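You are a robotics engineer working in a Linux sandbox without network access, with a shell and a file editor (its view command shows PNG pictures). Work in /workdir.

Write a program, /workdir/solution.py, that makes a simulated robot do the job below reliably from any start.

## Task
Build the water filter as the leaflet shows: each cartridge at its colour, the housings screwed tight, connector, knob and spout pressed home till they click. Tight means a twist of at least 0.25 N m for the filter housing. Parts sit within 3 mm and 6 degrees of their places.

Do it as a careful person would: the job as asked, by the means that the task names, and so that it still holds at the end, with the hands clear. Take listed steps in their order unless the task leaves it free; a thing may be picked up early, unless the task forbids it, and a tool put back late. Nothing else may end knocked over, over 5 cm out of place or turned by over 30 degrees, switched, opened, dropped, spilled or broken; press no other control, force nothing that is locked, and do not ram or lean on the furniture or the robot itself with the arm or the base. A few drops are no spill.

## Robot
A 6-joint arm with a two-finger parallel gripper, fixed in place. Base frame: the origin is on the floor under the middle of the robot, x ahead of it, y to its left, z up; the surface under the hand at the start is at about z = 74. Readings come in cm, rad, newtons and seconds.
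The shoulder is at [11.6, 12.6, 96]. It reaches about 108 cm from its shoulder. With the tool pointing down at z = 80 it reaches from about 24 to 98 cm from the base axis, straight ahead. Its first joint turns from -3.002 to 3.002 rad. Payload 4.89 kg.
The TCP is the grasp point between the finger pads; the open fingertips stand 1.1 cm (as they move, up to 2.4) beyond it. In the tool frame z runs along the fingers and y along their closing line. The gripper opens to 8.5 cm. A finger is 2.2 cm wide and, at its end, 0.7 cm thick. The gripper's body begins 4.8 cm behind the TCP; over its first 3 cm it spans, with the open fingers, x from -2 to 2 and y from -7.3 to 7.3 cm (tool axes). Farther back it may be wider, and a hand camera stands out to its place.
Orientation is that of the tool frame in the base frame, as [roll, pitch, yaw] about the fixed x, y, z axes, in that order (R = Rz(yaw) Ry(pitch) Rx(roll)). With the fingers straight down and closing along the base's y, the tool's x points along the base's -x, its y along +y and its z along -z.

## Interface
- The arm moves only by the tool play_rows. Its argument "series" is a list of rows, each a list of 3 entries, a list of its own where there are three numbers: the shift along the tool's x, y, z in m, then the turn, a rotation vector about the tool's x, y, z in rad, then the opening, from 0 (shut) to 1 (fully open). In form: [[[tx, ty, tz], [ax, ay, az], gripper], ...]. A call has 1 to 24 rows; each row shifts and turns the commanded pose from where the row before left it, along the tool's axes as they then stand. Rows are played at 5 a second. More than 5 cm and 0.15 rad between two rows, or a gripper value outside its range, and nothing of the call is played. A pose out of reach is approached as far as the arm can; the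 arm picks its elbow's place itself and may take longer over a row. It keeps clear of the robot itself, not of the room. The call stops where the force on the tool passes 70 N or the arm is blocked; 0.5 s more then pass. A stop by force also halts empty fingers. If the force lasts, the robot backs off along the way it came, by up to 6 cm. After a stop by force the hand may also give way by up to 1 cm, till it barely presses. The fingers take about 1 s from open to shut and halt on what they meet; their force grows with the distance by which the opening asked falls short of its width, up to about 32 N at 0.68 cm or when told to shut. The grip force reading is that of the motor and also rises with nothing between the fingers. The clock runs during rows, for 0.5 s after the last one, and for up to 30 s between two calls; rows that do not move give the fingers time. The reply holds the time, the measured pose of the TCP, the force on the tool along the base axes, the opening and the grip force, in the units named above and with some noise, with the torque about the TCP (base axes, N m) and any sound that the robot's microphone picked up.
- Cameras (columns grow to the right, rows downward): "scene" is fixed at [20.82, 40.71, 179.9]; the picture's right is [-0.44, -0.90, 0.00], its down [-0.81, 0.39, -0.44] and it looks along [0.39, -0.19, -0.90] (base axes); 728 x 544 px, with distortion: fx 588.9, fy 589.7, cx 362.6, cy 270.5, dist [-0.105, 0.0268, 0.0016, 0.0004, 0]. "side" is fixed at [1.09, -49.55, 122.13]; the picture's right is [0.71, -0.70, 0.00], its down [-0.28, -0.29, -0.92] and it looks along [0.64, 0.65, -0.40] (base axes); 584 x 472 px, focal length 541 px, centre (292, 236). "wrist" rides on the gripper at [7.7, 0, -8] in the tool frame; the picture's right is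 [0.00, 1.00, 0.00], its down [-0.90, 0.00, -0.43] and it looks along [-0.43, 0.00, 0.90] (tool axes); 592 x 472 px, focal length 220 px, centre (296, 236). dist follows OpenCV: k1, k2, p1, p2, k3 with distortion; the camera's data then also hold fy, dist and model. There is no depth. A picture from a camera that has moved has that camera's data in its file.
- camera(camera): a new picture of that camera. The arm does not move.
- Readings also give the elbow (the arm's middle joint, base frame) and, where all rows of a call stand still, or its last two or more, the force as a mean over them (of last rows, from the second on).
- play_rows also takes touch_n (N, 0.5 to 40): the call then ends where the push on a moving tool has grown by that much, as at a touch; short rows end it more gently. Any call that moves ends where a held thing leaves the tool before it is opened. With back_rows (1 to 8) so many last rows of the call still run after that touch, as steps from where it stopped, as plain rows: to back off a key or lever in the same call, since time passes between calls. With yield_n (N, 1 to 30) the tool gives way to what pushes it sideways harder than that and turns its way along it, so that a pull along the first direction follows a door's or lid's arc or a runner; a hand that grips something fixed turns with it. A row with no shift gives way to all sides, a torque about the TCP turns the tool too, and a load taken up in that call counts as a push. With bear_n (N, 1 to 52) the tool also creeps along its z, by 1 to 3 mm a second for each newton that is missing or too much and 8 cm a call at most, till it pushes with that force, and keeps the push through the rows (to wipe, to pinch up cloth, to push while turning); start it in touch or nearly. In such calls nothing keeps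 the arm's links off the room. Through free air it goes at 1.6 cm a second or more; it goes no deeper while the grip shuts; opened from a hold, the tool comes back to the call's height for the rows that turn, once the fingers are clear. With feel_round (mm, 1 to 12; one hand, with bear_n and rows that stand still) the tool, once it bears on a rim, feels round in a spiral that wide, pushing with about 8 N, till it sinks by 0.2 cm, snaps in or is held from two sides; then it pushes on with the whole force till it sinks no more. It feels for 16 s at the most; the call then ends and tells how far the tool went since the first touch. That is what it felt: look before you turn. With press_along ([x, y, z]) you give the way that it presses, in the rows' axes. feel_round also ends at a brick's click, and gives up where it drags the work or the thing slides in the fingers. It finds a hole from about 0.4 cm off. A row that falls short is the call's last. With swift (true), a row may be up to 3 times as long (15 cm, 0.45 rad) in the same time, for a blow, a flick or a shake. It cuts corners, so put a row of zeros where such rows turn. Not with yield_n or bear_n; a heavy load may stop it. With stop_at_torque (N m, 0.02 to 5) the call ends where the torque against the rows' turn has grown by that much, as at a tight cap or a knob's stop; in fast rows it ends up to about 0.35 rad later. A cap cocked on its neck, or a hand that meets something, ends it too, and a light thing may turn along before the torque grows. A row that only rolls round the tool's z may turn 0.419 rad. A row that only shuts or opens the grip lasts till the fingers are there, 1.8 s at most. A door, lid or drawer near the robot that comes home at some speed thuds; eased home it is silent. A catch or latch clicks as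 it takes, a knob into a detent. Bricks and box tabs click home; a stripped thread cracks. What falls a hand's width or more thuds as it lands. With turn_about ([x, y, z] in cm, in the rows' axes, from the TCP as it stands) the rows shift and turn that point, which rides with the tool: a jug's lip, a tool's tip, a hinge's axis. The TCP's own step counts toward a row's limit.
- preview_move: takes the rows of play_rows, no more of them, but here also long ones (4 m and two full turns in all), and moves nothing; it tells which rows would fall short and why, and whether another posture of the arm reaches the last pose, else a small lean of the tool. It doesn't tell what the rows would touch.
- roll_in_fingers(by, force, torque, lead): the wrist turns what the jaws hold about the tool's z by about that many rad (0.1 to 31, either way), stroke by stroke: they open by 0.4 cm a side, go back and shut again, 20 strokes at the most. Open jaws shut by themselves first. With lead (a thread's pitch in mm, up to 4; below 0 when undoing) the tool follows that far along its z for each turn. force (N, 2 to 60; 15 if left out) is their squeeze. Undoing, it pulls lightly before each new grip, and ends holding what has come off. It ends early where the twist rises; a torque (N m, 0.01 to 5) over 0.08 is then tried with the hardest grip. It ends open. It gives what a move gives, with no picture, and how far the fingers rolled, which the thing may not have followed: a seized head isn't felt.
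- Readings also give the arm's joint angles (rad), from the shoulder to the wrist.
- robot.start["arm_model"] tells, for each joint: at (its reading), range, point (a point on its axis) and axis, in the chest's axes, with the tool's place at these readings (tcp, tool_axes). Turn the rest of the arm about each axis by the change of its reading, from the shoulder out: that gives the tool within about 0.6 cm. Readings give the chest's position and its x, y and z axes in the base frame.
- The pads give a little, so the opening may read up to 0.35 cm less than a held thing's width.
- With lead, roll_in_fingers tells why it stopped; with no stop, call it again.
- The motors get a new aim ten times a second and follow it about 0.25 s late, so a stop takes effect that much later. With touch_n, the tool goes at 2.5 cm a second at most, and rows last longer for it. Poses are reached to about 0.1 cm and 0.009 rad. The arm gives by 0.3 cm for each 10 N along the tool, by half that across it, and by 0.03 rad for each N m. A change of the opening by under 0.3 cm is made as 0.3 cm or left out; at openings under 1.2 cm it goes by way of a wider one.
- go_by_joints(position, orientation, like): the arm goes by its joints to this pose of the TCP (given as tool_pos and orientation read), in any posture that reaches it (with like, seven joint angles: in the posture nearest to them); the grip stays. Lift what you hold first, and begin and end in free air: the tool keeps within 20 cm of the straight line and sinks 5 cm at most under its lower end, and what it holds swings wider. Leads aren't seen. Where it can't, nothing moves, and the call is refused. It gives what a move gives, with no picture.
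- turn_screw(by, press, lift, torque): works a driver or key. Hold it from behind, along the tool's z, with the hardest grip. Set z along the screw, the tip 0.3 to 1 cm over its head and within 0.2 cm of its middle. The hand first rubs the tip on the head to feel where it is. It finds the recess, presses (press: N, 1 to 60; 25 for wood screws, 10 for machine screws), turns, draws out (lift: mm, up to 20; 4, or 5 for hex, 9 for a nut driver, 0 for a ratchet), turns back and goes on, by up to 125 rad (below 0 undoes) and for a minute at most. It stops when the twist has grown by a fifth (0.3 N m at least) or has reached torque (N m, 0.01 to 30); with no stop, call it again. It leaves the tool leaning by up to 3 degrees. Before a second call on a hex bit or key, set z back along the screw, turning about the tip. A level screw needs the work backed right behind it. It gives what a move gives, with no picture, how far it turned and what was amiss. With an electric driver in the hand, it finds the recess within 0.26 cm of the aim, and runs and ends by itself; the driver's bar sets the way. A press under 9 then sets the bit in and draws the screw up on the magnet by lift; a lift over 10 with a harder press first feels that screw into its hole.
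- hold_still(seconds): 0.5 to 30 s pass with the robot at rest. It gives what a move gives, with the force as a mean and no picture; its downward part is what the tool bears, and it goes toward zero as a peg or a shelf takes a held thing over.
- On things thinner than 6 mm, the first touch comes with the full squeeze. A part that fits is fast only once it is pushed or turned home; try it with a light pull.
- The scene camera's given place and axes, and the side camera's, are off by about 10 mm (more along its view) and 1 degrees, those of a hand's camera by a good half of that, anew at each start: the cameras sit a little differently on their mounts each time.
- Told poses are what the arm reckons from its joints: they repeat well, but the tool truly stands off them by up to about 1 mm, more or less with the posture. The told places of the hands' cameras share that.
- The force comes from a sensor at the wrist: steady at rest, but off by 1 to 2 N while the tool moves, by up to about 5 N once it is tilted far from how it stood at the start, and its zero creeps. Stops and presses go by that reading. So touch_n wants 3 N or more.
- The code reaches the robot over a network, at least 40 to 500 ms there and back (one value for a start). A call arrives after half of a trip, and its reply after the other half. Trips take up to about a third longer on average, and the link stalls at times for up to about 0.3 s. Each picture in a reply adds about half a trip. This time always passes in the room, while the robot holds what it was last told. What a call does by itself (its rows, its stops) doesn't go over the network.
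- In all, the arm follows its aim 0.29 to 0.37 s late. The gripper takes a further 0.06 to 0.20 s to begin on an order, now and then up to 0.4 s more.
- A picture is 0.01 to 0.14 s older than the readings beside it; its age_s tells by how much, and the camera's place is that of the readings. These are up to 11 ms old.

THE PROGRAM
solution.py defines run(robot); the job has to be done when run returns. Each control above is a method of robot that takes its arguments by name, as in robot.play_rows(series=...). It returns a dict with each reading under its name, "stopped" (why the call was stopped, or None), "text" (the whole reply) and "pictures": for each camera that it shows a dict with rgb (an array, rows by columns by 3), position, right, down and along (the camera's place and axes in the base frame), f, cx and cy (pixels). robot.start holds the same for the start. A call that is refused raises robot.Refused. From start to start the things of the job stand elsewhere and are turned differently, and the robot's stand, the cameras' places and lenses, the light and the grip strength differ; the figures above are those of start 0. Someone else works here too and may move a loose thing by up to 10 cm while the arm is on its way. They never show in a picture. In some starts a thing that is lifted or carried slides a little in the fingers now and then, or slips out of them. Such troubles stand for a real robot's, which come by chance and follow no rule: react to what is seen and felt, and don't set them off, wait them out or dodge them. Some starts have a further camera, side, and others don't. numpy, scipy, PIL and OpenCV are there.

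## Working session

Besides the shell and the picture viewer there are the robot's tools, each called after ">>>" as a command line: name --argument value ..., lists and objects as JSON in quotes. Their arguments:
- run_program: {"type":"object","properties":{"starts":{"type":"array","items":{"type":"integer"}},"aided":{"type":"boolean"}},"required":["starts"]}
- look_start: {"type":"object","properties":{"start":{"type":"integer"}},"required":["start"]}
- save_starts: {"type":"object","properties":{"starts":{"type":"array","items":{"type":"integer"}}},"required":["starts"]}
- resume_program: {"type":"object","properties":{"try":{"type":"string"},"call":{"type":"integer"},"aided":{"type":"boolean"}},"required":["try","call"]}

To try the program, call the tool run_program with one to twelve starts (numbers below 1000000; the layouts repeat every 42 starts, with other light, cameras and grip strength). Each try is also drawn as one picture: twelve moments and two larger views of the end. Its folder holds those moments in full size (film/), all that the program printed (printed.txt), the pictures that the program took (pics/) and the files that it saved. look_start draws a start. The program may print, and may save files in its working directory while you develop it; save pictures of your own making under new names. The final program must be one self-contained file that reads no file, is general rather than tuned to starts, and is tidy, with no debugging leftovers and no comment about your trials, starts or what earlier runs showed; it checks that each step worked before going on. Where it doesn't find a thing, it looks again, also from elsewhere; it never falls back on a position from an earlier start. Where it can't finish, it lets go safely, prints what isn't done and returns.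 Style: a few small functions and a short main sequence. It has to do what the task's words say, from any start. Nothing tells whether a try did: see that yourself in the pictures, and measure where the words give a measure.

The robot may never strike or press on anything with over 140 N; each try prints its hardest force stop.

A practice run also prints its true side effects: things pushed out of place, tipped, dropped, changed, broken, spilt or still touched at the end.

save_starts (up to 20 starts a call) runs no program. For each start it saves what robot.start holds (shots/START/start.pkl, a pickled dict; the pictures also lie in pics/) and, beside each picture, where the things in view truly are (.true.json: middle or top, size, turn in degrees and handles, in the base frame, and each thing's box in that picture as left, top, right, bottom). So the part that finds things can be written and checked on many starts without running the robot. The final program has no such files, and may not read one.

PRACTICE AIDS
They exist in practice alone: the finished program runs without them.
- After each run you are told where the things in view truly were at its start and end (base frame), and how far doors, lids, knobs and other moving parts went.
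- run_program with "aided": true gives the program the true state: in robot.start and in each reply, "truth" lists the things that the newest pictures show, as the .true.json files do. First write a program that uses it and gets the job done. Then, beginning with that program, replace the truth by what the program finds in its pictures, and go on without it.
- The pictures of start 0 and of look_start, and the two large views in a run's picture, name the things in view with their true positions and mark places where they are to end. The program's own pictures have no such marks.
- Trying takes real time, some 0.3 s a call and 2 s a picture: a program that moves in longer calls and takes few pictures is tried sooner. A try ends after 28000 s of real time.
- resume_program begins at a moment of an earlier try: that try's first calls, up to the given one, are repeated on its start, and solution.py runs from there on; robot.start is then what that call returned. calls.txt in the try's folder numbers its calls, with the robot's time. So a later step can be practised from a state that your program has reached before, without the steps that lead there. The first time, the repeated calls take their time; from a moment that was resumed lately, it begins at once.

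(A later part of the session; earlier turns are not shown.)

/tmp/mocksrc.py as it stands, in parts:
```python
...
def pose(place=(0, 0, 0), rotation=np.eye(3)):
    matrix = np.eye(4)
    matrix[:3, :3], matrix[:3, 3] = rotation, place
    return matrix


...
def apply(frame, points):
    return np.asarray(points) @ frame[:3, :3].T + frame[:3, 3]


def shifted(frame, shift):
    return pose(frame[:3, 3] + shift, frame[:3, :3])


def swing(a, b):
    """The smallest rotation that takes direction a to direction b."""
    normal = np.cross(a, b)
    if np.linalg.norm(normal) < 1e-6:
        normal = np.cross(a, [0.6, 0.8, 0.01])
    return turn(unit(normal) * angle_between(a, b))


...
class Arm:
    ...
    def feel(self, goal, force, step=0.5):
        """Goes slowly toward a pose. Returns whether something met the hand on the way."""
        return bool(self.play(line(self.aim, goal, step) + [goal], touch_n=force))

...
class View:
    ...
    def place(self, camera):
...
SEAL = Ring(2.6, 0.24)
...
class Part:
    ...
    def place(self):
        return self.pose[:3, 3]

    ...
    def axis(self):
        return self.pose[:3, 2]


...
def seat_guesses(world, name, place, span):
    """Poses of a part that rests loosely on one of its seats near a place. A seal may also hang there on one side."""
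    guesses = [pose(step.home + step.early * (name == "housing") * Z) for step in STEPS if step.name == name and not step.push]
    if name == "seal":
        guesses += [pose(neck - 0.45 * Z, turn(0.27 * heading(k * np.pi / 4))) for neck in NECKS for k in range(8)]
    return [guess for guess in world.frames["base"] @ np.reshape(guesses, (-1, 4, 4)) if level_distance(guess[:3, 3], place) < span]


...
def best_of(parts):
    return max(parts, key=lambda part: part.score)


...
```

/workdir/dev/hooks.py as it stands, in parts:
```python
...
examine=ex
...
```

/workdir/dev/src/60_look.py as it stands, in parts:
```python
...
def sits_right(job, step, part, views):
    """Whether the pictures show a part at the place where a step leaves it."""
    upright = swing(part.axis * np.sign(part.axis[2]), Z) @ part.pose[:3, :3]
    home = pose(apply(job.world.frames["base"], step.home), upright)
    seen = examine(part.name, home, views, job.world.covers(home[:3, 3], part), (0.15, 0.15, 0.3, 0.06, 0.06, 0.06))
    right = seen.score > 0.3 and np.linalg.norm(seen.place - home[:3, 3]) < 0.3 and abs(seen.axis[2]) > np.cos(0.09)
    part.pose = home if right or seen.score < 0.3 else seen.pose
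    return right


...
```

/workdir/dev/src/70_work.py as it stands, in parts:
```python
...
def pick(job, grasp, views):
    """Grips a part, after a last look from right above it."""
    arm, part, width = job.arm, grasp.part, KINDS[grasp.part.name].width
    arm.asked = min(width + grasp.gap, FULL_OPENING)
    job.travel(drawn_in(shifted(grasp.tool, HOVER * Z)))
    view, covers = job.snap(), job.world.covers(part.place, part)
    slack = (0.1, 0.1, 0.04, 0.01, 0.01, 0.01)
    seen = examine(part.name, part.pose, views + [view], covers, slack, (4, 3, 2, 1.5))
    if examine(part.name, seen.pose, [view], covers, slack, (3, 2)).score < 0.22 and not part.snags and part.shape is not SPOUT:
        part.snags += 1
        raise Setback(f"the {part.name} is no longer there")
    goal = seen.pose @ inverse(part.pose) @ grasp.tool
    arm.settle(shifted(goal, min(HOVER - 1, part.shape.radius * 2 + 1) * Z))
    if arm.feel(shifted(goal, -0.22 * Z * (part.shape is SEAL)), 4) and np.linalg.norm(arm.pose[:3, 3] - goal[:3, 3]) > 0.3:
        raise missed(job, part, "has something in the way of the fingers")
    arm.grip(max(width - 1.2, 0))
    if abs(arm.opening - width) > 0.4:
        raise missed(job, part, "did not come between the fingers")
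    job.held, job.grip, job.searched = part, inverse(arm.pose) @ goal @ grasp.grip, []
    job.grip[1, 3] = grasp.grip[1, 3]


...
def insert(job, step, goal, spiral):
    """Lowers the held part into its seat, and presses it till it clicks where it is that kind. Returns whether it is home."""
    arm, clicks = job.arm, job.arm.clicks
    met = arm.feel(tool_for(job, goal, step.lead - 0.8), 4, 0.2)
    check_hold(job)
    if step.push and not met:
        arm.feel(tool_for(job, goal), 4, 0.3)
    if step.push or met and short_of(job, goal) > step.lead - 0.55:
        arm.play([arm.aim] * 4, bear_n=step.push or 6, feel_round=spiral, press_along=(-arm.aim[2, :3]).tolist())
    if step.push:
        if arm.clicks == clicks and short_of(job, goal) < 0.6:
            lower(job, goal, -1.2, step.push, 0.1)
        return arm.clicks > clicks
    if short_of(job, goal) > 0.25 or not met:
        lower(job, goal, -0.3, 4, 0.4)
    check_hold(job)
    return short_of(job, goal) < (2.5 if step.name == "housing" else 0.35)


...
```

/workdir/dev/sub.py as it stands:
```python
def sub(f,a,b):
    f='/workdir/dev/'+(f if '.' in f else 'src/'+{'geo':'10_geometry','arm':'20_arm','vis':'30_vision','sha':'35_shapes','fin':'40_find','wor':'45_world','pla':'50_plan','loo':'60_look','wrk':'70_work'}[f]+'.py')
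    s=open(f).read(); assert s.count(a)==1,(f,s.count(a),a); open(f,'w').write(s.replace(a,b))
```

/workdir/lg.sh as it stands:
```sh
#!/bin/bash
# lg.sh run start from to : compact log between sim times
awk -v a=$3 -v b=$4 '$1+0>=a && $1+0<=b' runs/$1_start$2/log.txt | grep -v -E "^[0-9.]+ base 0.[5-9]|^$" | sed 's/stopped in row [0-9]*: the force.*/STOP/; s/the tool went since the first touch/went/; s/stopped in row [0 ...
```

```bash
cd /workdir; f(){ echo "== $1"; ./lg.sh 021 $1 $2 $3 140 | grep -v -E "tap_in|recover$|audit$|refind_base$|search_near$|missing \[\] |set_down$|nudge$|line_up$|poke$|drop_seal$|SITS" | head -${4:-40}; }; f 99 830 1030 40 | tail -17; for f in runs/021_start*/log.txt; do awk -v f=$(echo $f|cut -d/ -f2) '/tap_in touch/{n++} /inhand/{ih=$4" "$11" "$12" "$13" "$14} /grasp/{g=$8} /[tT][aA][pP][pP][eE][dD] [iI][nN]/{printf "%s t%d sl%d taps %d ih %s | %s %s %s", f,$1,g,n,ih,$2,$5,$6; n=0; on=1; next} on&&/insert_spout touch/{printf " [%s z%s]",$3,$7} on&&/SLID/{printf " SLID"} on&&/(inserted|INSERTED|SETBACK)/{print " ->",$2,$4,$7; on=0}' $f; done | grep -v start99| sed 's/touch=//g; s/021_start//' | cut -c1-190; cd dev; python3 pic.py 4 380 99:113:filter\ spout:11:1 99:116:filter\ spout:11:1 94:106:filter\ spout:11:1 94:109:filter\ spout:11:1
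```

```text
    917.40 insert_spout touch=5 at [9.49 1.68 15.38] F [2.10 -0.30 3.90] Tz -0.16 w 1.16 STOP
917.40 NOT INSERTED short 1.34
919.30 SETBACK fit_part the spout did not go home
921.50 put_aside
926.80 #125 inhand 0.48 0.49 [-0.07 -0.04 0.03] deg 0.38 err[0.47 0.43 -0.09] t0/5
    931.30 set_down touch=3 at [-17.50 -22.51 11.28] F [1.70 -0.90 2.70] Tz 0.04 w 1.16 STOP
950.20 #131 inspect spout False 0.59 [-15.89 -21.01 0.04] moved [0.00 0.00 0.00] err[-7.50 2.47 7.32] t0/91
984.50 #133 inspect spout True 0.52 [-14.82 -27.36 0.55] moved [-0.01 -0.11 -0.50] err[-0.07 -0.09 -0.16] t90/91
984.50 grasp 2 s cost 12.85 slant -57.00 lean 33.00 gap 1.50 seats True roll 0.52
997.90 picked w 1.16 f 41.40 [-0.01 0.00 -0.03]
1004.70 #135 inhand 0.54 0.47 [0.20 -0.02 -0.31] deg 2.01 err[0.22 -0.05 -0.10] t2/1
1008.30 #136 inhand 0.58 0.55 [0.15 -0.02 -0.25] deg 1.52 err[0.11 -0.03 -0.09] t2/1
1014.70 tapped in short 1.35 [-0.03 -0.04 -1.35]
    1020.00 insert_spout touch=19 at [9.90 1.60 14.19] F [1.70 -0.10 3.60] Tz -0.18 w 1.16 heard: snap STOP
1020.00 inserted short 0.13
1023.30 DONE spout err[-0.00 -0.04 -0.17] t0/0 
1023.30 withdraw
100 t829 sl-50 taps 2 ih 0.53 err[-0.08 -0.01 -0.17] t0/1 | tapped 1.40 [0.08 [19 z14.05]] -> inserted -0.03 
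101 t1281 sl57 taps 0 ih 0.35 err[0.68 0.03 -0.22] t1/0 | tapped 1.36 [0.09 -> SETBACK the loose
101 t1335 sl-28 taps 0 ih 0.64 err[0.07 -0.02 -0.24] t0/1 | tapped 1.37 [-0.05 [19 z16.15]] -> inserted 0.05 
102 t607 sl-28 taps 0 ih 0.65 err[0.10 0.01 -0.17] t0/0 | tapped 1.34 [0.01 [19 z16.03]] -> inserted 0.04 
103 t609 sl-28 taps 0 ih 0.70 err[-0.02 -0.02 -0.21] t0/1 | tapped 1.38 [0.06 [19 z16.14]] -> inserted 0.09 
104 t632 sl-50 taps 0 ih 0.59 err[-0.14 -0.00 -0.13] t1/2 | tapped 1.34 [0.08 [19 z14.06]] -> inserted -0.06 
93 t754 sl-57 taps 8 ih 0.69 err[-0.17 0.02 -0.09] t0/1 | tapped 1.29 [0.35 [19 z14.20]] -> inserted -0.01 
95 t684 sl-50 taps 0 ih 0.60 err[0.07 0.03 -0.12] t1/1 | tapped 1.31 [-0.05 [19 z13.97]] -> inserted 0.02 
96 t669 sl-50 taps 0 ih 0.68 err[-0.07 0.03 -0.07] t0/0 | tapped 1.39 [-0.04 [19 z13.98]] -> inserted -0.02 
97 t641 sl-50 taps 2 ih 0.57 err[-0.12 -0.05 -0.08] t0/1 | tapped 1.36 [0.14 [19 z14.13]] -> inserted -0.01 
98 t598 sl-50 taps 0 ih 0.71 err[0.19 -0.10 -0.27] t0/1 | tapped 1.36 [-0.06 [19 z13.99]] -> inserted -0.18 
```

View /workdir/pics/a.png

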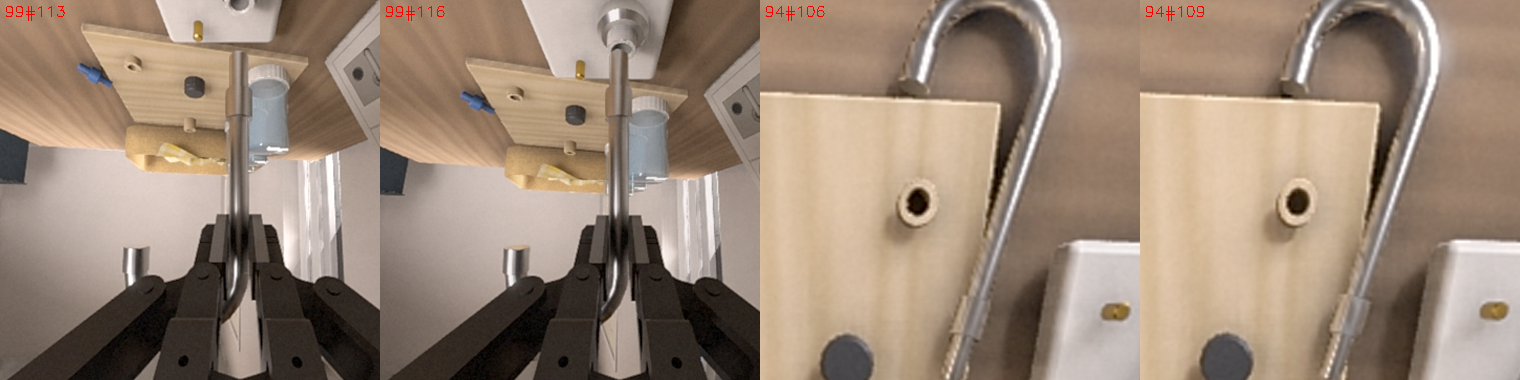

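```bash
cd /workdir/dev; python3 - <<'E'
from sub import sub
sub('loo','''    """Whether the pictures show a part at the place where a step leaves it."""
    upright = swing(part.axis * np.sign(part.axis[2]), Z) @ part.pose[:3, :3]
    home = pose(apply(job.world.frames["base"], step.home), upright)
    seen = examine(part.name, home, views, job.world.covers(home[:3, 3], part), (0.15, 0.15, 0.3, 0.06, 0.06, 0.06))
''','''    """Whether the pictures show a part at the place where a step leaves it, rather than hanging above that."""
    upright = swing(part.axis * np.sign(part.axis[2]), Z) @ part.pose[:3, :3]
    home = pose(apply(job.world.frames["base"], step.home), upright)
    covers, slack = job.world.covers(home[:3, 3], part), (0.15, 0.15, 0.3, 0.06, 0.06, 0.06)
    hanging = [examine(part.name, guess, views, covers, slack) for guess in seat_guesses(job.world, part.name, home[:3, 3], 1)[1:]]
    seen = examine(part.name, home, views, covers, slack)
    seen = best_of([seen] + [other for other in hanging if other.score > seen.score + 0.07 and other.place[2] > home[2, 3] + 0.5])
''')
sub('wrk','''(2.5 if step.name == "housing" else 0.35)''','max(step.lead / 3, 0.35)')
sub('wrk','''    if arm.feel(shifted(goal, -0.22 * Z * (part.shape is SEAL)), 4) and np.linalg.norm(arm.pose[:3, 3] - goal[:3, 3]) > 0.3:
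''','''    deeper = {"seal": 0.22, "spout": 0.4 * min(part.snags, 3)}.get(part.name, 0)
    if arm.feel(shifted(goal, -deeper * Z), 4) and arm.pose[2, 3] > goal[2, 3] + 0.3:
''')
sub('wrk','''    """Grips a part, after a last look from right above it."""''','''    """Grips a part, after a last look from right above it. For thin parts the fingers go a little lower than they seem to lie."""''')
E
sed -i 's/SCORE\[-1\].score,loc(SCORE\[-1\].place)-st.home,.deg.,deg(SCORE\[-1\].axis,Z),true_of(part)/SCORE[-1].score,loc(SCORE[-1].place)-st.home,"deg",deg(SCORE[-1].axis,Z),true_of(part)/' hooks.py
cd ..; f(){ echo "== $1"; ./lg.sh 021 $1 $2 $3 140 | grep -v -E "tap_in|recover$|audit$|refind_base$|search_near$|missing \[\] |set_down$|nudge$|line_up$|poke$|drop_seal$|SITS" | head -${4:-40}; }; f 93 370 392 6; f 99 440 463 6; f 101 430 449 6; f 97 370 392 5; f 100 490 592 14; f 99 170 233 12
```

```text
== 93
370.40 DONE seal err[0.10 0.07 -0.11] t0/180 
377.80 #63 inspect collar True 0.81 [45.12 -16.70 0.78] moved [-0.05 0.05 0.05] err[0.09 0.01 -0.06] t0/0
377.80 grasp 2 s cost 1.59 slant 0.00 lean 0.00 gap 1.50 seats True roll -0.05
389.40 SETBACK pick the collar did not come between the fingers
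== 99
446.20 #74 inspect collar True 0.63 [35.32 17.14 0.74] moved [0.21 0.09 -0.19] err[-0.10 0.04 -0.01] t0/0
446.20 grasp 3 s cost 1.75 slant 0.00 lean 0.00 gap 1.50 seats True roll -1.16
461.20 SETBACK pick the collar did not come between the fingers
== 101
431.40 #76 inspect collar True 0.65 [37.10 -1.72 1.76] moved [0.03 -0.01 -0.02] err[0.06 0.03 -0.17] t0/0
431.40 grasp 6 s cost 4.93 slant -10.00 lean 10.00 gap 1.50 seats True roll -0.25
447.90 SETBACK pick the collar did not come between the fingers
== 97
379.90 #59 inspect seal True 0.88 [-6.31 -12.56 0.27] moved [0.00 0.02 -0.05] err[0.05 0.02 0.16] t0/0
379.90 grasp 0 s cost 0.63 slant -0.00 lean 0.01 gap 1.50 seats True roll 0.15
391.00 SETBACK pick the seal did not come between the fingers
== 100
490.30 #80 inspect collar True 0.31 [-26.41 3.85 9.84] moved [-0.68 0.77 8.15] err[-55.96 -20.89 9.31] t177/0
490.30 grasp 5 s cost 33.00 slant 125.00 lean 54.72 gap 1.50 seats False roll -0.29
508.50 SETBACK pick the collar did not come between the fingers
528.10 #87 inspect collar False 0.31 [-26.41 3.85 9.84] moved [0.00 0.00 0.00] err[-55.96 -20.89 9.31] t177/0
558.50 #89 inspect collar True 0.47 [-29.80 15.51 1.12] moved [0.02 -0.16 -0.35] err[-59.35 -9.23 0.58] t100/0
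558.50 grasp 6 s cost inf
575.20 #91 inspect collar True 0.38 [-30.14 15.10 4.18] moved [-0.38 0.38 3.05] err[-59.70 -9.64 3.64] t99/0
575.20 grasp 2 s cost 27.73 slant -90.00 lean 9.24 gap 1.50 seats False roll 0.45
591.90 SETBACK pick the collar did not come between the fingers
591.90 GIVEUP collar
== 99
176.00 picked w 0.65 f 40.30 [0.02 0.00 -0.18]
180.70 SLID line_up seal [-8.51 0.50 4.42] tilt 14 / 0.34 w 0.00 down [0.00 0.00 1.00]
    180.70 line_up at [-31.18 -9.99 7.57] F [0.30 0.30 -0.50] Tz 0.00 w 0.00 stopped in row 7: the held thing left the tool; the commanded p
180.70 SETBACK line_up cut short before the test drop
209.40 #40 inspect seal True 0.90 [-36.86 -3.08 0.84] moved [0.04 -0.00 0.01] err[-0.01 -0.06 -0.07] t15/14
209.40 grasp 1 s cost 0.83 slant 0.00 lean 14.80 gap 1.50 seats True roll 0.10
220.30 picked w 0.65 f 41.00 [-0.08 0.00 -0.21]
229.80 #42 inhand 0.72 0.70 [0.06 0.02 -0.11] deg 2.09 err[-0.08 0.02 0.01] t2/4
232.80 SLID line_up seal [0.94 0.03 0.68] tilt 22 / 0.22 w 0.41 down [0.00 -0.03 1.00]
232.80 #43 inhand 0.10 0.33 [0.00 0.00 0.00] deg 0.00 err[0.19 0.91 0.70] t0/22
232.80 SETBACK line_up the seal has turned in the fingers
```

```bash
cd /workdir && ls dev/src && wc -l dev/src/*.py && cat dev/src/70_work.py
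```

```text
10_geometry.py
20_arm.py
30_vision.py
35_shapes.py
40_find.py
45_world.py
50_plan.py
60_look.py
70_work.py
    93 dev/src/10_geometry.py
   147 dev/src/20_arm.py
   150 dev/src/30_vision.py
   240 dev/src/35_shapes.py
    59 dev/src/40_find.py
   320 dev/src/45_world.py
   238 dev/src/50_plan.py
   270 dev/src/60_look.py
   405 dev/src/70_work.py
  1922 total


# ---------------------------------------------------------------- handling

def loose_parts(job, step):
    """The loose parts of a step's kind, the handiest first."""
    home = apply(job.world.frames["base"], step.home)
    return sorted((part for part in job.world.parts if part.name == step.name and not part.fitted),
                  key=lambda part: (np.linalg.norm(part.place - home) > 5, part.snags, abs(part.axis[2]) < 0.7,
                                    np.linalg.norm(part.place - SHOULDER)))


def find_loose(job, step):
    """A loose part of the step's kind, and close pictures of it."""
    if not loose_parts(job, step):
        search_everywhere(job, step.name)
    for offsets in ([(-3, 7), (-3, -7)], [(-11, -4), (2, 5)]) * 3:
        for part in loose_parts(job, step)[:1]:
            views = inspect(job, part, offsets)
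            if views:
                return part, views
    del job.world.misses[:1]
    raise Setback(f"the {step.name} was not found")


def missed(job, part, how):
    """Notes that a part could not be had where it was seen. Returns the setback."""
    part.snags += 1
    job.world.misses.append((part.name, part.place))
    return Setback(f"the {part.name} {how}")


def holding(job):
    return job.held is not None and job.arm.opening > KINDS[job.held.name].width - 0.4


def check_hold(job):
    if not holding(job):
        raise Setback(f"the {job.held.name} slipped out of the fingers")


def draw_out(job, way):
    """Lifts the held part, but lets go of it where it is stuck."""
    stuck, part = job.arm.feel(shifted(job.arm.aim, way), 10), job.held
    check_hold(job)
    if stuck:
        let_go(job)
        raise missed(job, part, "is stuck")


def pick(job, grasp, views):
    """Grips a part, after a last look from right above it. For thin parts the fingers go a little lower than they seem to lie."""
    arm, part, width = job.arm, grasp.part, KINDS[grasp.part.name].width
    arm.asked = min(width + grasp.gap, FULL_OPENING)
    job.travel(drawn_in(shifted(grasp.tool, HOVER * Z)))
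    view, covers = job.snap(), job.world.covers(part.place, part)
    slack = (0.1, 0.1, 0.04, 0.01, 0.01, 0.01)
    seen = examine(part.name, part.pose, views + [view], covers, slack, (4, 3, 2, 1.5))
    if examine(part.name, seen.pose, [view], covers, slack, (3, 2)).score < 0.22 and not part.snags and part.shape is not SPOUT:
        part.snags += 1
        raise Setback(f"the {part.name} is no longer there")
    goal = seen.pose @ inverse(part.pose) @ grasp.tool
    arm.settle(shifted(goal, min(HOVER - 1, part.shape.radius * 2 + 1) * Z))
    deeper = {"seal": 0.22, "spout": 0.4 * min(part.snags, 3)}.get(part.name, 0)
    if arm.feel(shifted(goal, -deeper * Z), 4) and arm.pose[2, 3] > goal[2, 3] + 0.3:
        raise missed(job, part, "has something in the way of the fingers")
    arm.grip(max(width - 1.2, 0))
    if abs(arm.opening - width) > 0.4:
        raise missed(job, part, "did not come between the fingers")
    job.held, job.grip, job.searched = part, inverse(arm.pose) @ goal @ grasp.grip, []
    job.grip[1, 3] = grasp.grip[1, 3]


def tool_for(job, frame, above=0.0):
    """The tool pose that puts the held part at a frame, or some way above it."""
    return shifted(frame @ inverse(job.grip), above * Z)


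def let_go(job, rise=HOVER):
    """Opens the fingers and lifts them off. They leave the spout lengthwise, since one may be under its arc."""
    arm, part, job.held = job.arm, job.held, None
    part.pose = arm.pose @ job.grip
    arm.grip(KINDS[part.name].width + 0.9)
    clear = shifted(arm.aim, -3.5 * arm.aim[:3, 2] if part.shape is SPOUT else 0.5 * Z)
    arm.move(clear, drawn_in(shifted(clear, (rise - 0.5) * Z)))


def set_down(job, goal):
    """Sets the held part on the table."""
    job.travel(tool_for(job, goal, 4))
    check_hold(job)
    follow_grip(job, job.snap())
    job.arm.move(tool_for(job, goal, 0.8))
    job.arm.feel(tool_for(job, goal, -SETTLING - 0.5), 3, 0.2)
    check_hold(job)
    let_go(job)


def poke(job, start, *strokes, opening=0.0):
    """Lowers the fingers to a pose or onto what lies there, makes gentle strokes, and lifts them off."""
    arm = job.arm
    arm.asked = opening
    job.travel(drawn_in(shifted(start, HOVER * Z)))
    arm.settle(shifted(start, 3 * Z))
    arm.feel(start, 4, 0.3)
    for way in strokes:
        if arm.feel(shifted(arm.aim, way), 9, 0.3):
            break
    arm.move(drawn_in(shifted(arm.aim, HOVER * Z)))


def seal_pokes(seal, home):
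    """Yields (fingertip, direction, strokes, opening) for a seal that lies partly over its neck: pushes toward the neck
    while it is far off, then a stroke that draws its high side over the rim, then a press with a finger on either side."""
    offset, high = (seal.place - home) * [1, 1, 0], heading(bearing(-seal.axis * seal.axis[2]))
    for way in [heading(bearing(offset) + swerve) for swerve in (0, 0.5, -0.5, 0.9, -0.9)]:
        if offset @ way > 0.42:
            yield home + (offset @ way + 3.8) * way - 0.3 * Z, way, [-(offset @ way + 0.35) * way, 0.3 * way], 0.0
    if 2.6 * abs(seal.axis[2]) + offset @ high < 2.25 + 0.3 * (seal.snags % 2):
        yield home + 2.3 * high + 2.2 * Z, high, [0.75 * high - 0.7 * Z, -0.5 * Z], 0.0
    yield home + 2.6 * Z, high, [-2.5 * Z], 4.85


def ease_seal(job, seal, home):
    """Works a seal further onto its neck, in the first way that the fingers have room for."""
    seal.snags += 1
    for tip, way, strokes, opening in seal_pokes(seal, home):
        for start in islice(poking(job.world, tip, way), 1):
            if job.world.room(apply(start, finger_points(opening)) + 0.35 * Z, seal).min() > 0.15:
                return poke(job, start, *strokes, opening=opening)


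def nudge(job, part):
    """Moves a part on a little that the fingers have no room to grip."""
    plan = plan_nudge(job.world, part)
    if plan is None:
        raise missed(job, part, "lies where it can't be gripped")
    poke(job, *plan)
    part.pose = shifted(part.pose, plan[1] * [0.6, 0.6, 0])


def take(job, step, part, views):
    """Takes a part, or brings it nearer to that. Returns whether it is now held so that it can go to its seat."""
    grasp = plan_grasp(job.world, part, step)
    if grasp.tool is None:
        part.snags += 1
        if part.snags > 1:
            nudge(job, part)
        return False
    pick(job, grasp, views)
    draw_out(job, 2.5 * (part.axis if part.shape is SPOUT and part.axis[2] > 0.95 else Z))
    job.seat = inverse(job.world.frames["base"]) @ grasp.goal
    if not grasp.seats:
        set_down(job, grasp.goal)
    return grasp.seats


def fetch(job, step):
    """Returns a part for the step. Either it is held and ready for its seat, or it rests there under the hand."""
    for _ in range(9):
        part, views = find_loose(job, step)
        home = apply(job.world.frames["base"], step.home)
        there = not step.push and level_distance(part.place, home) < 0.5 and part.snags % 5 < 4
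        if there and abs(part.axis[2]) > np.cos(0.09) and part.place[2] - home[2] < (1.4 if part.shape is HOUSING else 0.3):
            part.snags += 1
            job.travel(rolled(part.place + (part.shape.top + HOVER) * Z, -Z, 0))
            return part
        if part.shape is SEAL and level_distance(part.place, home) < 2.1 and part.snags % 10 < 9:
            ease_seal(job, part, home)
        elif take(job, step, part, views):
            return part
    raise missed(job, part, "could not be taken the right way up")


# ---------------------------------------------------------------- fitting the parts

def line_up(job, step):
    """Brings the held part just over its seat, by what the camera sees of both. Returns the seat's pose."""
    frames = job.world.frames
    for above, go in ((step.lead + 4, job.travel), (step.lead + 1.2, lambda tool: job.arm.feel(tool, 6))):
        go(tool_for(job, frames["base"] @ job.seat, above))
        check_hold(job)
        view = job.snap()
        askew = not follow_grip(job, view) and step.name == "seal"
        if not follow_base(job, [view]):
            refind_base(job)
            job.travel(tool_for(job, frames["base"] @ job.seat, step.lead + 4))
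        tool = tool_for(job, frames["base"] @ job.seat)
        if askew or body_clearance(job.world, tool, job.held) < 0.2 or not reachable(tool):
            raise Setback(f"the {step.name} has turned in the fingers")
    job.arm.settle(tool_for(job, frames["base"] @ job.seat, step.lead + 0.4))
    return frames["base"] @ job.seat


def short_of(job, goal):
    """How far the held part stands above a pose."""
    return (job.arm.pose @ job.grip)[2, 3] - goal[2, 3]


def lower(job, goal, height, force, step):
    """Moves the held part straight to a height above a pose. Returns whether it met something on the way."""
    met = job.arm.feel(shifted(job.arm.aim, (height - short_of(job, goal)) * Z), force, step)
    check_hold(job)
    return met


def insert(job, step, goal, spiral):
    """Lowers the held part into its seat, and presses it till it clicks where it is that kind. Returns whether it is home."""
    arm, clicks = job.arm, job.arm.clicks
    met = arm.feel(tool_for(job, goal, step.lead - 0.8), 4, 0.2)
    check_hold(job)
    if step.push and not met:
        arm.feel(tool_for(job, goal), 4, 0.3)
    if step.push or met and short_of(job, goal) > step.lead - 0.55:
        arm.play([arm.aim] * 4, bear_n=step.push or 6, feel_round=spiral, press_along=(-arm.aim[2, :3]).tolist())
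    if step.push:
        if arm.clicks == clicks and short_of(job, goal) < 0.6:
            lower(job, goal, -1.2, step.push, 0.1)
        return arm.clicks > clicks
    if short_of(job, goal) > 0.25 or not met:
        lower(job, goal, -0.3, 4, 0.4)
    check_hold(job)
    return short_of(job, goal) < max(step.lead / 3, 0.35)


def tap_in(job, step, goal):
    """Taps the spout's foot round the socket's mouth, mainly along the pads. Returns whether it has entered."""
    spots = [0.16 * np.array([column + row % 2 / 2, 0.87 * row]) for column, row in product(range(-4, 5), range(-2, 3))]
    for spot in sorted(spots, key=lambda spot: np.hypot(spot[0], 1.6 * spot[1]))[:25]:
        above = short_of(job, goal) + 0.35 * spot.any()
        aside = shifted(goal, pad_axes(job.arm.pose)[:, :2] @ spot)
        job.arm.move(shifted(job.arm.aim, 0.35 * spot.any() * Z), tool_for(job, aside, above))
        lower(job, goal, step.lead - 0.9, 5, 0.2)
        if short_of(job, goal) < step.lead - 0.6:
            return True
    return False


def insert_spout(job, step, goal):
    """The spout is too long for feeling round under pressure, which would swing it in the fingers."""
    clicks, spout = job.arm.clicks, job.held
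    if not tap_in(job, step, goal) or lower(job, goal, 0.7, 5, 0.3) and short_of(job, goal) > 1.05:
        return False
    for force in (step.push, step.push + 7) if job.seat[0, 0] > 0.99 else ():
        lower(job, goal, -1.3, force, 0.1)
        if job.arm.clicks > clicks:
            return True
    let_go(job)
    spout.pose = shifted(goal, 0.4 * Z)
    raise Setback("the spout stands loose in its socket")


def drop_seal(job, goal):
    """Hooks the seal's far side over the neck, draws it back, and lowers it till the inner finger nearly touches the rim."""
    outward = unit((goal[:3, 3] - tool_for(job, goal)[:3, 3]) * [1, 1, 0])
    dipped = pose(goal[:3, 3] - 0.4 * Z, turn(0.12 * np.cross(Z, outward)) @ goal[:3, :3])
    job.arm.settle(tool_for(job, shifted(dipped, 0.08 * outward), 0.7))
    job.arm.feel(tool_for(job, shifted(dipped, 0.08 * outward), 0.15), 3, 0.2)
    job.arm.feel(tool_for(job, shifted(dipped, -0.08 * outward), -0.2), 3, 0.1)


def seat(job, step):
    """Puts the held part in its seat, lining it up anew where it does not go in."""
    if step.name == "seal":
        return drop_seal(job, line_up(job, step))
    for spiral in (3, 4, 5):
        goal = line_up(job, step)
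        if insert_spout(job, step, goal) if step.name == "spout" else insert(job, step, goal, spiral):
            return
        draw_out(job, max(step.lead + 1 - short_of(job, goal), 1) * Z)
    raise Setback(f"the {step.name} did not go home")


def grip_housing(job, place, roll):
    """Turns the open hand to one end of its range, and takes a housing by its top. Returns the twist that reads idle."""
    arm = job.arm
    arm.grip(KINDS["housing"].width + 1.0)
    arm.move(rolled(place + 4.0 * Z, -Z, roll_of(arm.aim)))
    arm.roll(roll - roll_of(arm.aim), 0.41)
    idle = arm.twist
    arm.grip(0)
    if abs(arm.opening - KINDS["housing"].width) > 0.4:
        raise Setback("the fingers did not get the housing")
    return idle


def tighten(job, idle):
    """Turns slowly till the housing resists, then in small steps. Returns whether it is tight, or the wrist at its end."""
    arm, met = job.arm, False
    for _ in range(40):
        if arm.twist - idle > TIGHT or roll_of(arm.pose) > 2.8:
            break
        met = met or arm.twist - idle > 0.15
        if met:
            arm.roll(0.02, 0.03, bear_n=12)
        else:
            met = bool(arm.roll(min(0.7, 2.85 - roll_of(arm.pose)), 0.03, bear_n=12, stop_at_torque=0.15))
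    return arm.twist - idle > TIGHT


def screw(job, housing, place):
    """Screws down a housing that stands on its neck, stroke by stroke. Where it binds early, it is undone again."""
    arm, tight = job.arm, False
    while not tight and housing.turned < 2 * THREAD_TURN:
        idle = grip_housing(job, place - min(housing.turned, THREAD_TURN) * THREAD_PITCH / (2 * np.pi) * Z, -2.8)
        quick = min(5.6, THREAD_TURN - 1.5 - housing.turned)
        if quick < 1 or arm.roll(quick, 0.35, bear_n=6, stop_at_torque=0.2) or quick < 5:
            tight = tighten(job, idle)
        housing.turned += roll_of(arm.pose) + 2.8
    if tight and housing.turned > 0.7 * THREAD_TURN:
        return arm.grip(KINDS["housing"].width + 1.0)
    for _ in range(int(housing.turned / 5.6) + 1 if tight else 0):
        grip_housing(job, place, 2.8)
        arm.roll(-5.6, 0.35)
    housing.turned, housing.snags = 0.0, housing.snags + 1
    raise Setback("the housing did not take its thread")


def fit_part(job, step):
    """Does one step. A click or the twist proves the parts that go fast; the others are checked with the camera."""
    part = job.held or fetch(job, step)
    if job.held:
        seat(job, step)
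        part.fitted = step if step.push else None
        let_go(job, 0.5 if part.shape is HOUSING else HOVER)
    if part.shape is HOUSING:
        screw(job, part, seat_of(job.world, step)[:3, 3])
        part.fitted = step
        job.arm.move(shifted(job.arm.aim, HOVER * Z))
    if part.fitted:
        part.pose = job.world.frames["base"] @ pose(step.home)
        follow_base(job, [job.snap()], (0.3, 0.3, 0.05, 0.001, 0.001, 0.03), (8, 6, 4, 3, 2, 1.5))
    elif confirm(job, step, part, [job.snap()]):
        part.fitted = step
    else:
        raise Setback(f"the {step.name} does not sit right")


def put_aside(job):
    """Sets the held part on the bench: on an end if the hand can stand so, else as it is held."""
    part, held = job.held, (job.arm.pose @ job.grip)[:3, :3]
    level = swing(held[:, 2] * np.copysign(1, held[2, 2]), Z) @ held
    for rotation, spot, angle in product((level, held), bench(job.world, part)[:5], TURNS):
        goal = pose(spot - (part.shape.skin @ rotation[2]).min() * Z, turn(angle * Z) @ rotation)
        if all(reachable(tool, 2) and body_clearance(job.world, tool, part) > 1 for tool in (tool_for(job, goal), tool_for(job, goal, HOVER))):
            return set_down(job, goal)
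    raise Setback(f"there is no room to put the {part.name} down")


def recover(job, failures):
    """Frees the hand after a setback, and looks for a part that was lost. The spout, which can't stand, is kept a while."""
    arm, part, place = job.arm, job.held, job.arm.pose[:3, 3] * [1, 1, 0] + TABLE * Z
    arm.grip(arm.asked)
    if not holding(job):
        job.held = None
        job.world.parts = [other for other in job.world.parts if other is not part]
        arm.grip(arm.opening + 1.0)
    arm.play(line(arm.aim, drawn_in(shifted(arm.aim, np.clip(TABLE + 30 - arm.aim[2, 3], 0, 3) * Z))))
    if job.held and (part.shape is not SPOUT or failures > 2):
        put_aside(job)
    elif part and not job.held:
        search_near(job, place)
        audit(job)


def open_steps(job):
    return [step for step in STEPS if not any(part.fitted is step for part in job.world.parts)]


def build(job):
    """Takes the steps in their order, with several attempts at each."""
    failures, checked = 0, False
    while open_steps(job):
        try:
            if failures:
                recover(job, failures)
            if open_steps(job)[0].name == "housing" and not checked:
                audit(job)
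                checked = True
            fit_part(job, open_steps(job)[0])
            failures, job.world.misses = 0, []
        except Exception:
            failures += 1
            if failures > 7:
                raise


def withdraw(job):
    """Puts down what the hand still holds, and takes the hand away from the work."""
    if holding(job):
        put_aside(job)
    if job.surveys:
        job.travel(rest_pose(job.world))


def run(robot):
    job = Job(robot)
    for stage in ((take_stock, build), (withdraw,)):
        try:
            for work in stage:
                work(job)
        except Exception as reason:
            print(f"Stopped because {reason}.")
    left = open_steps(job)
    print(f"Not done: {', '.join(step.name for step in left)}." if left else "The filter is built.")
```

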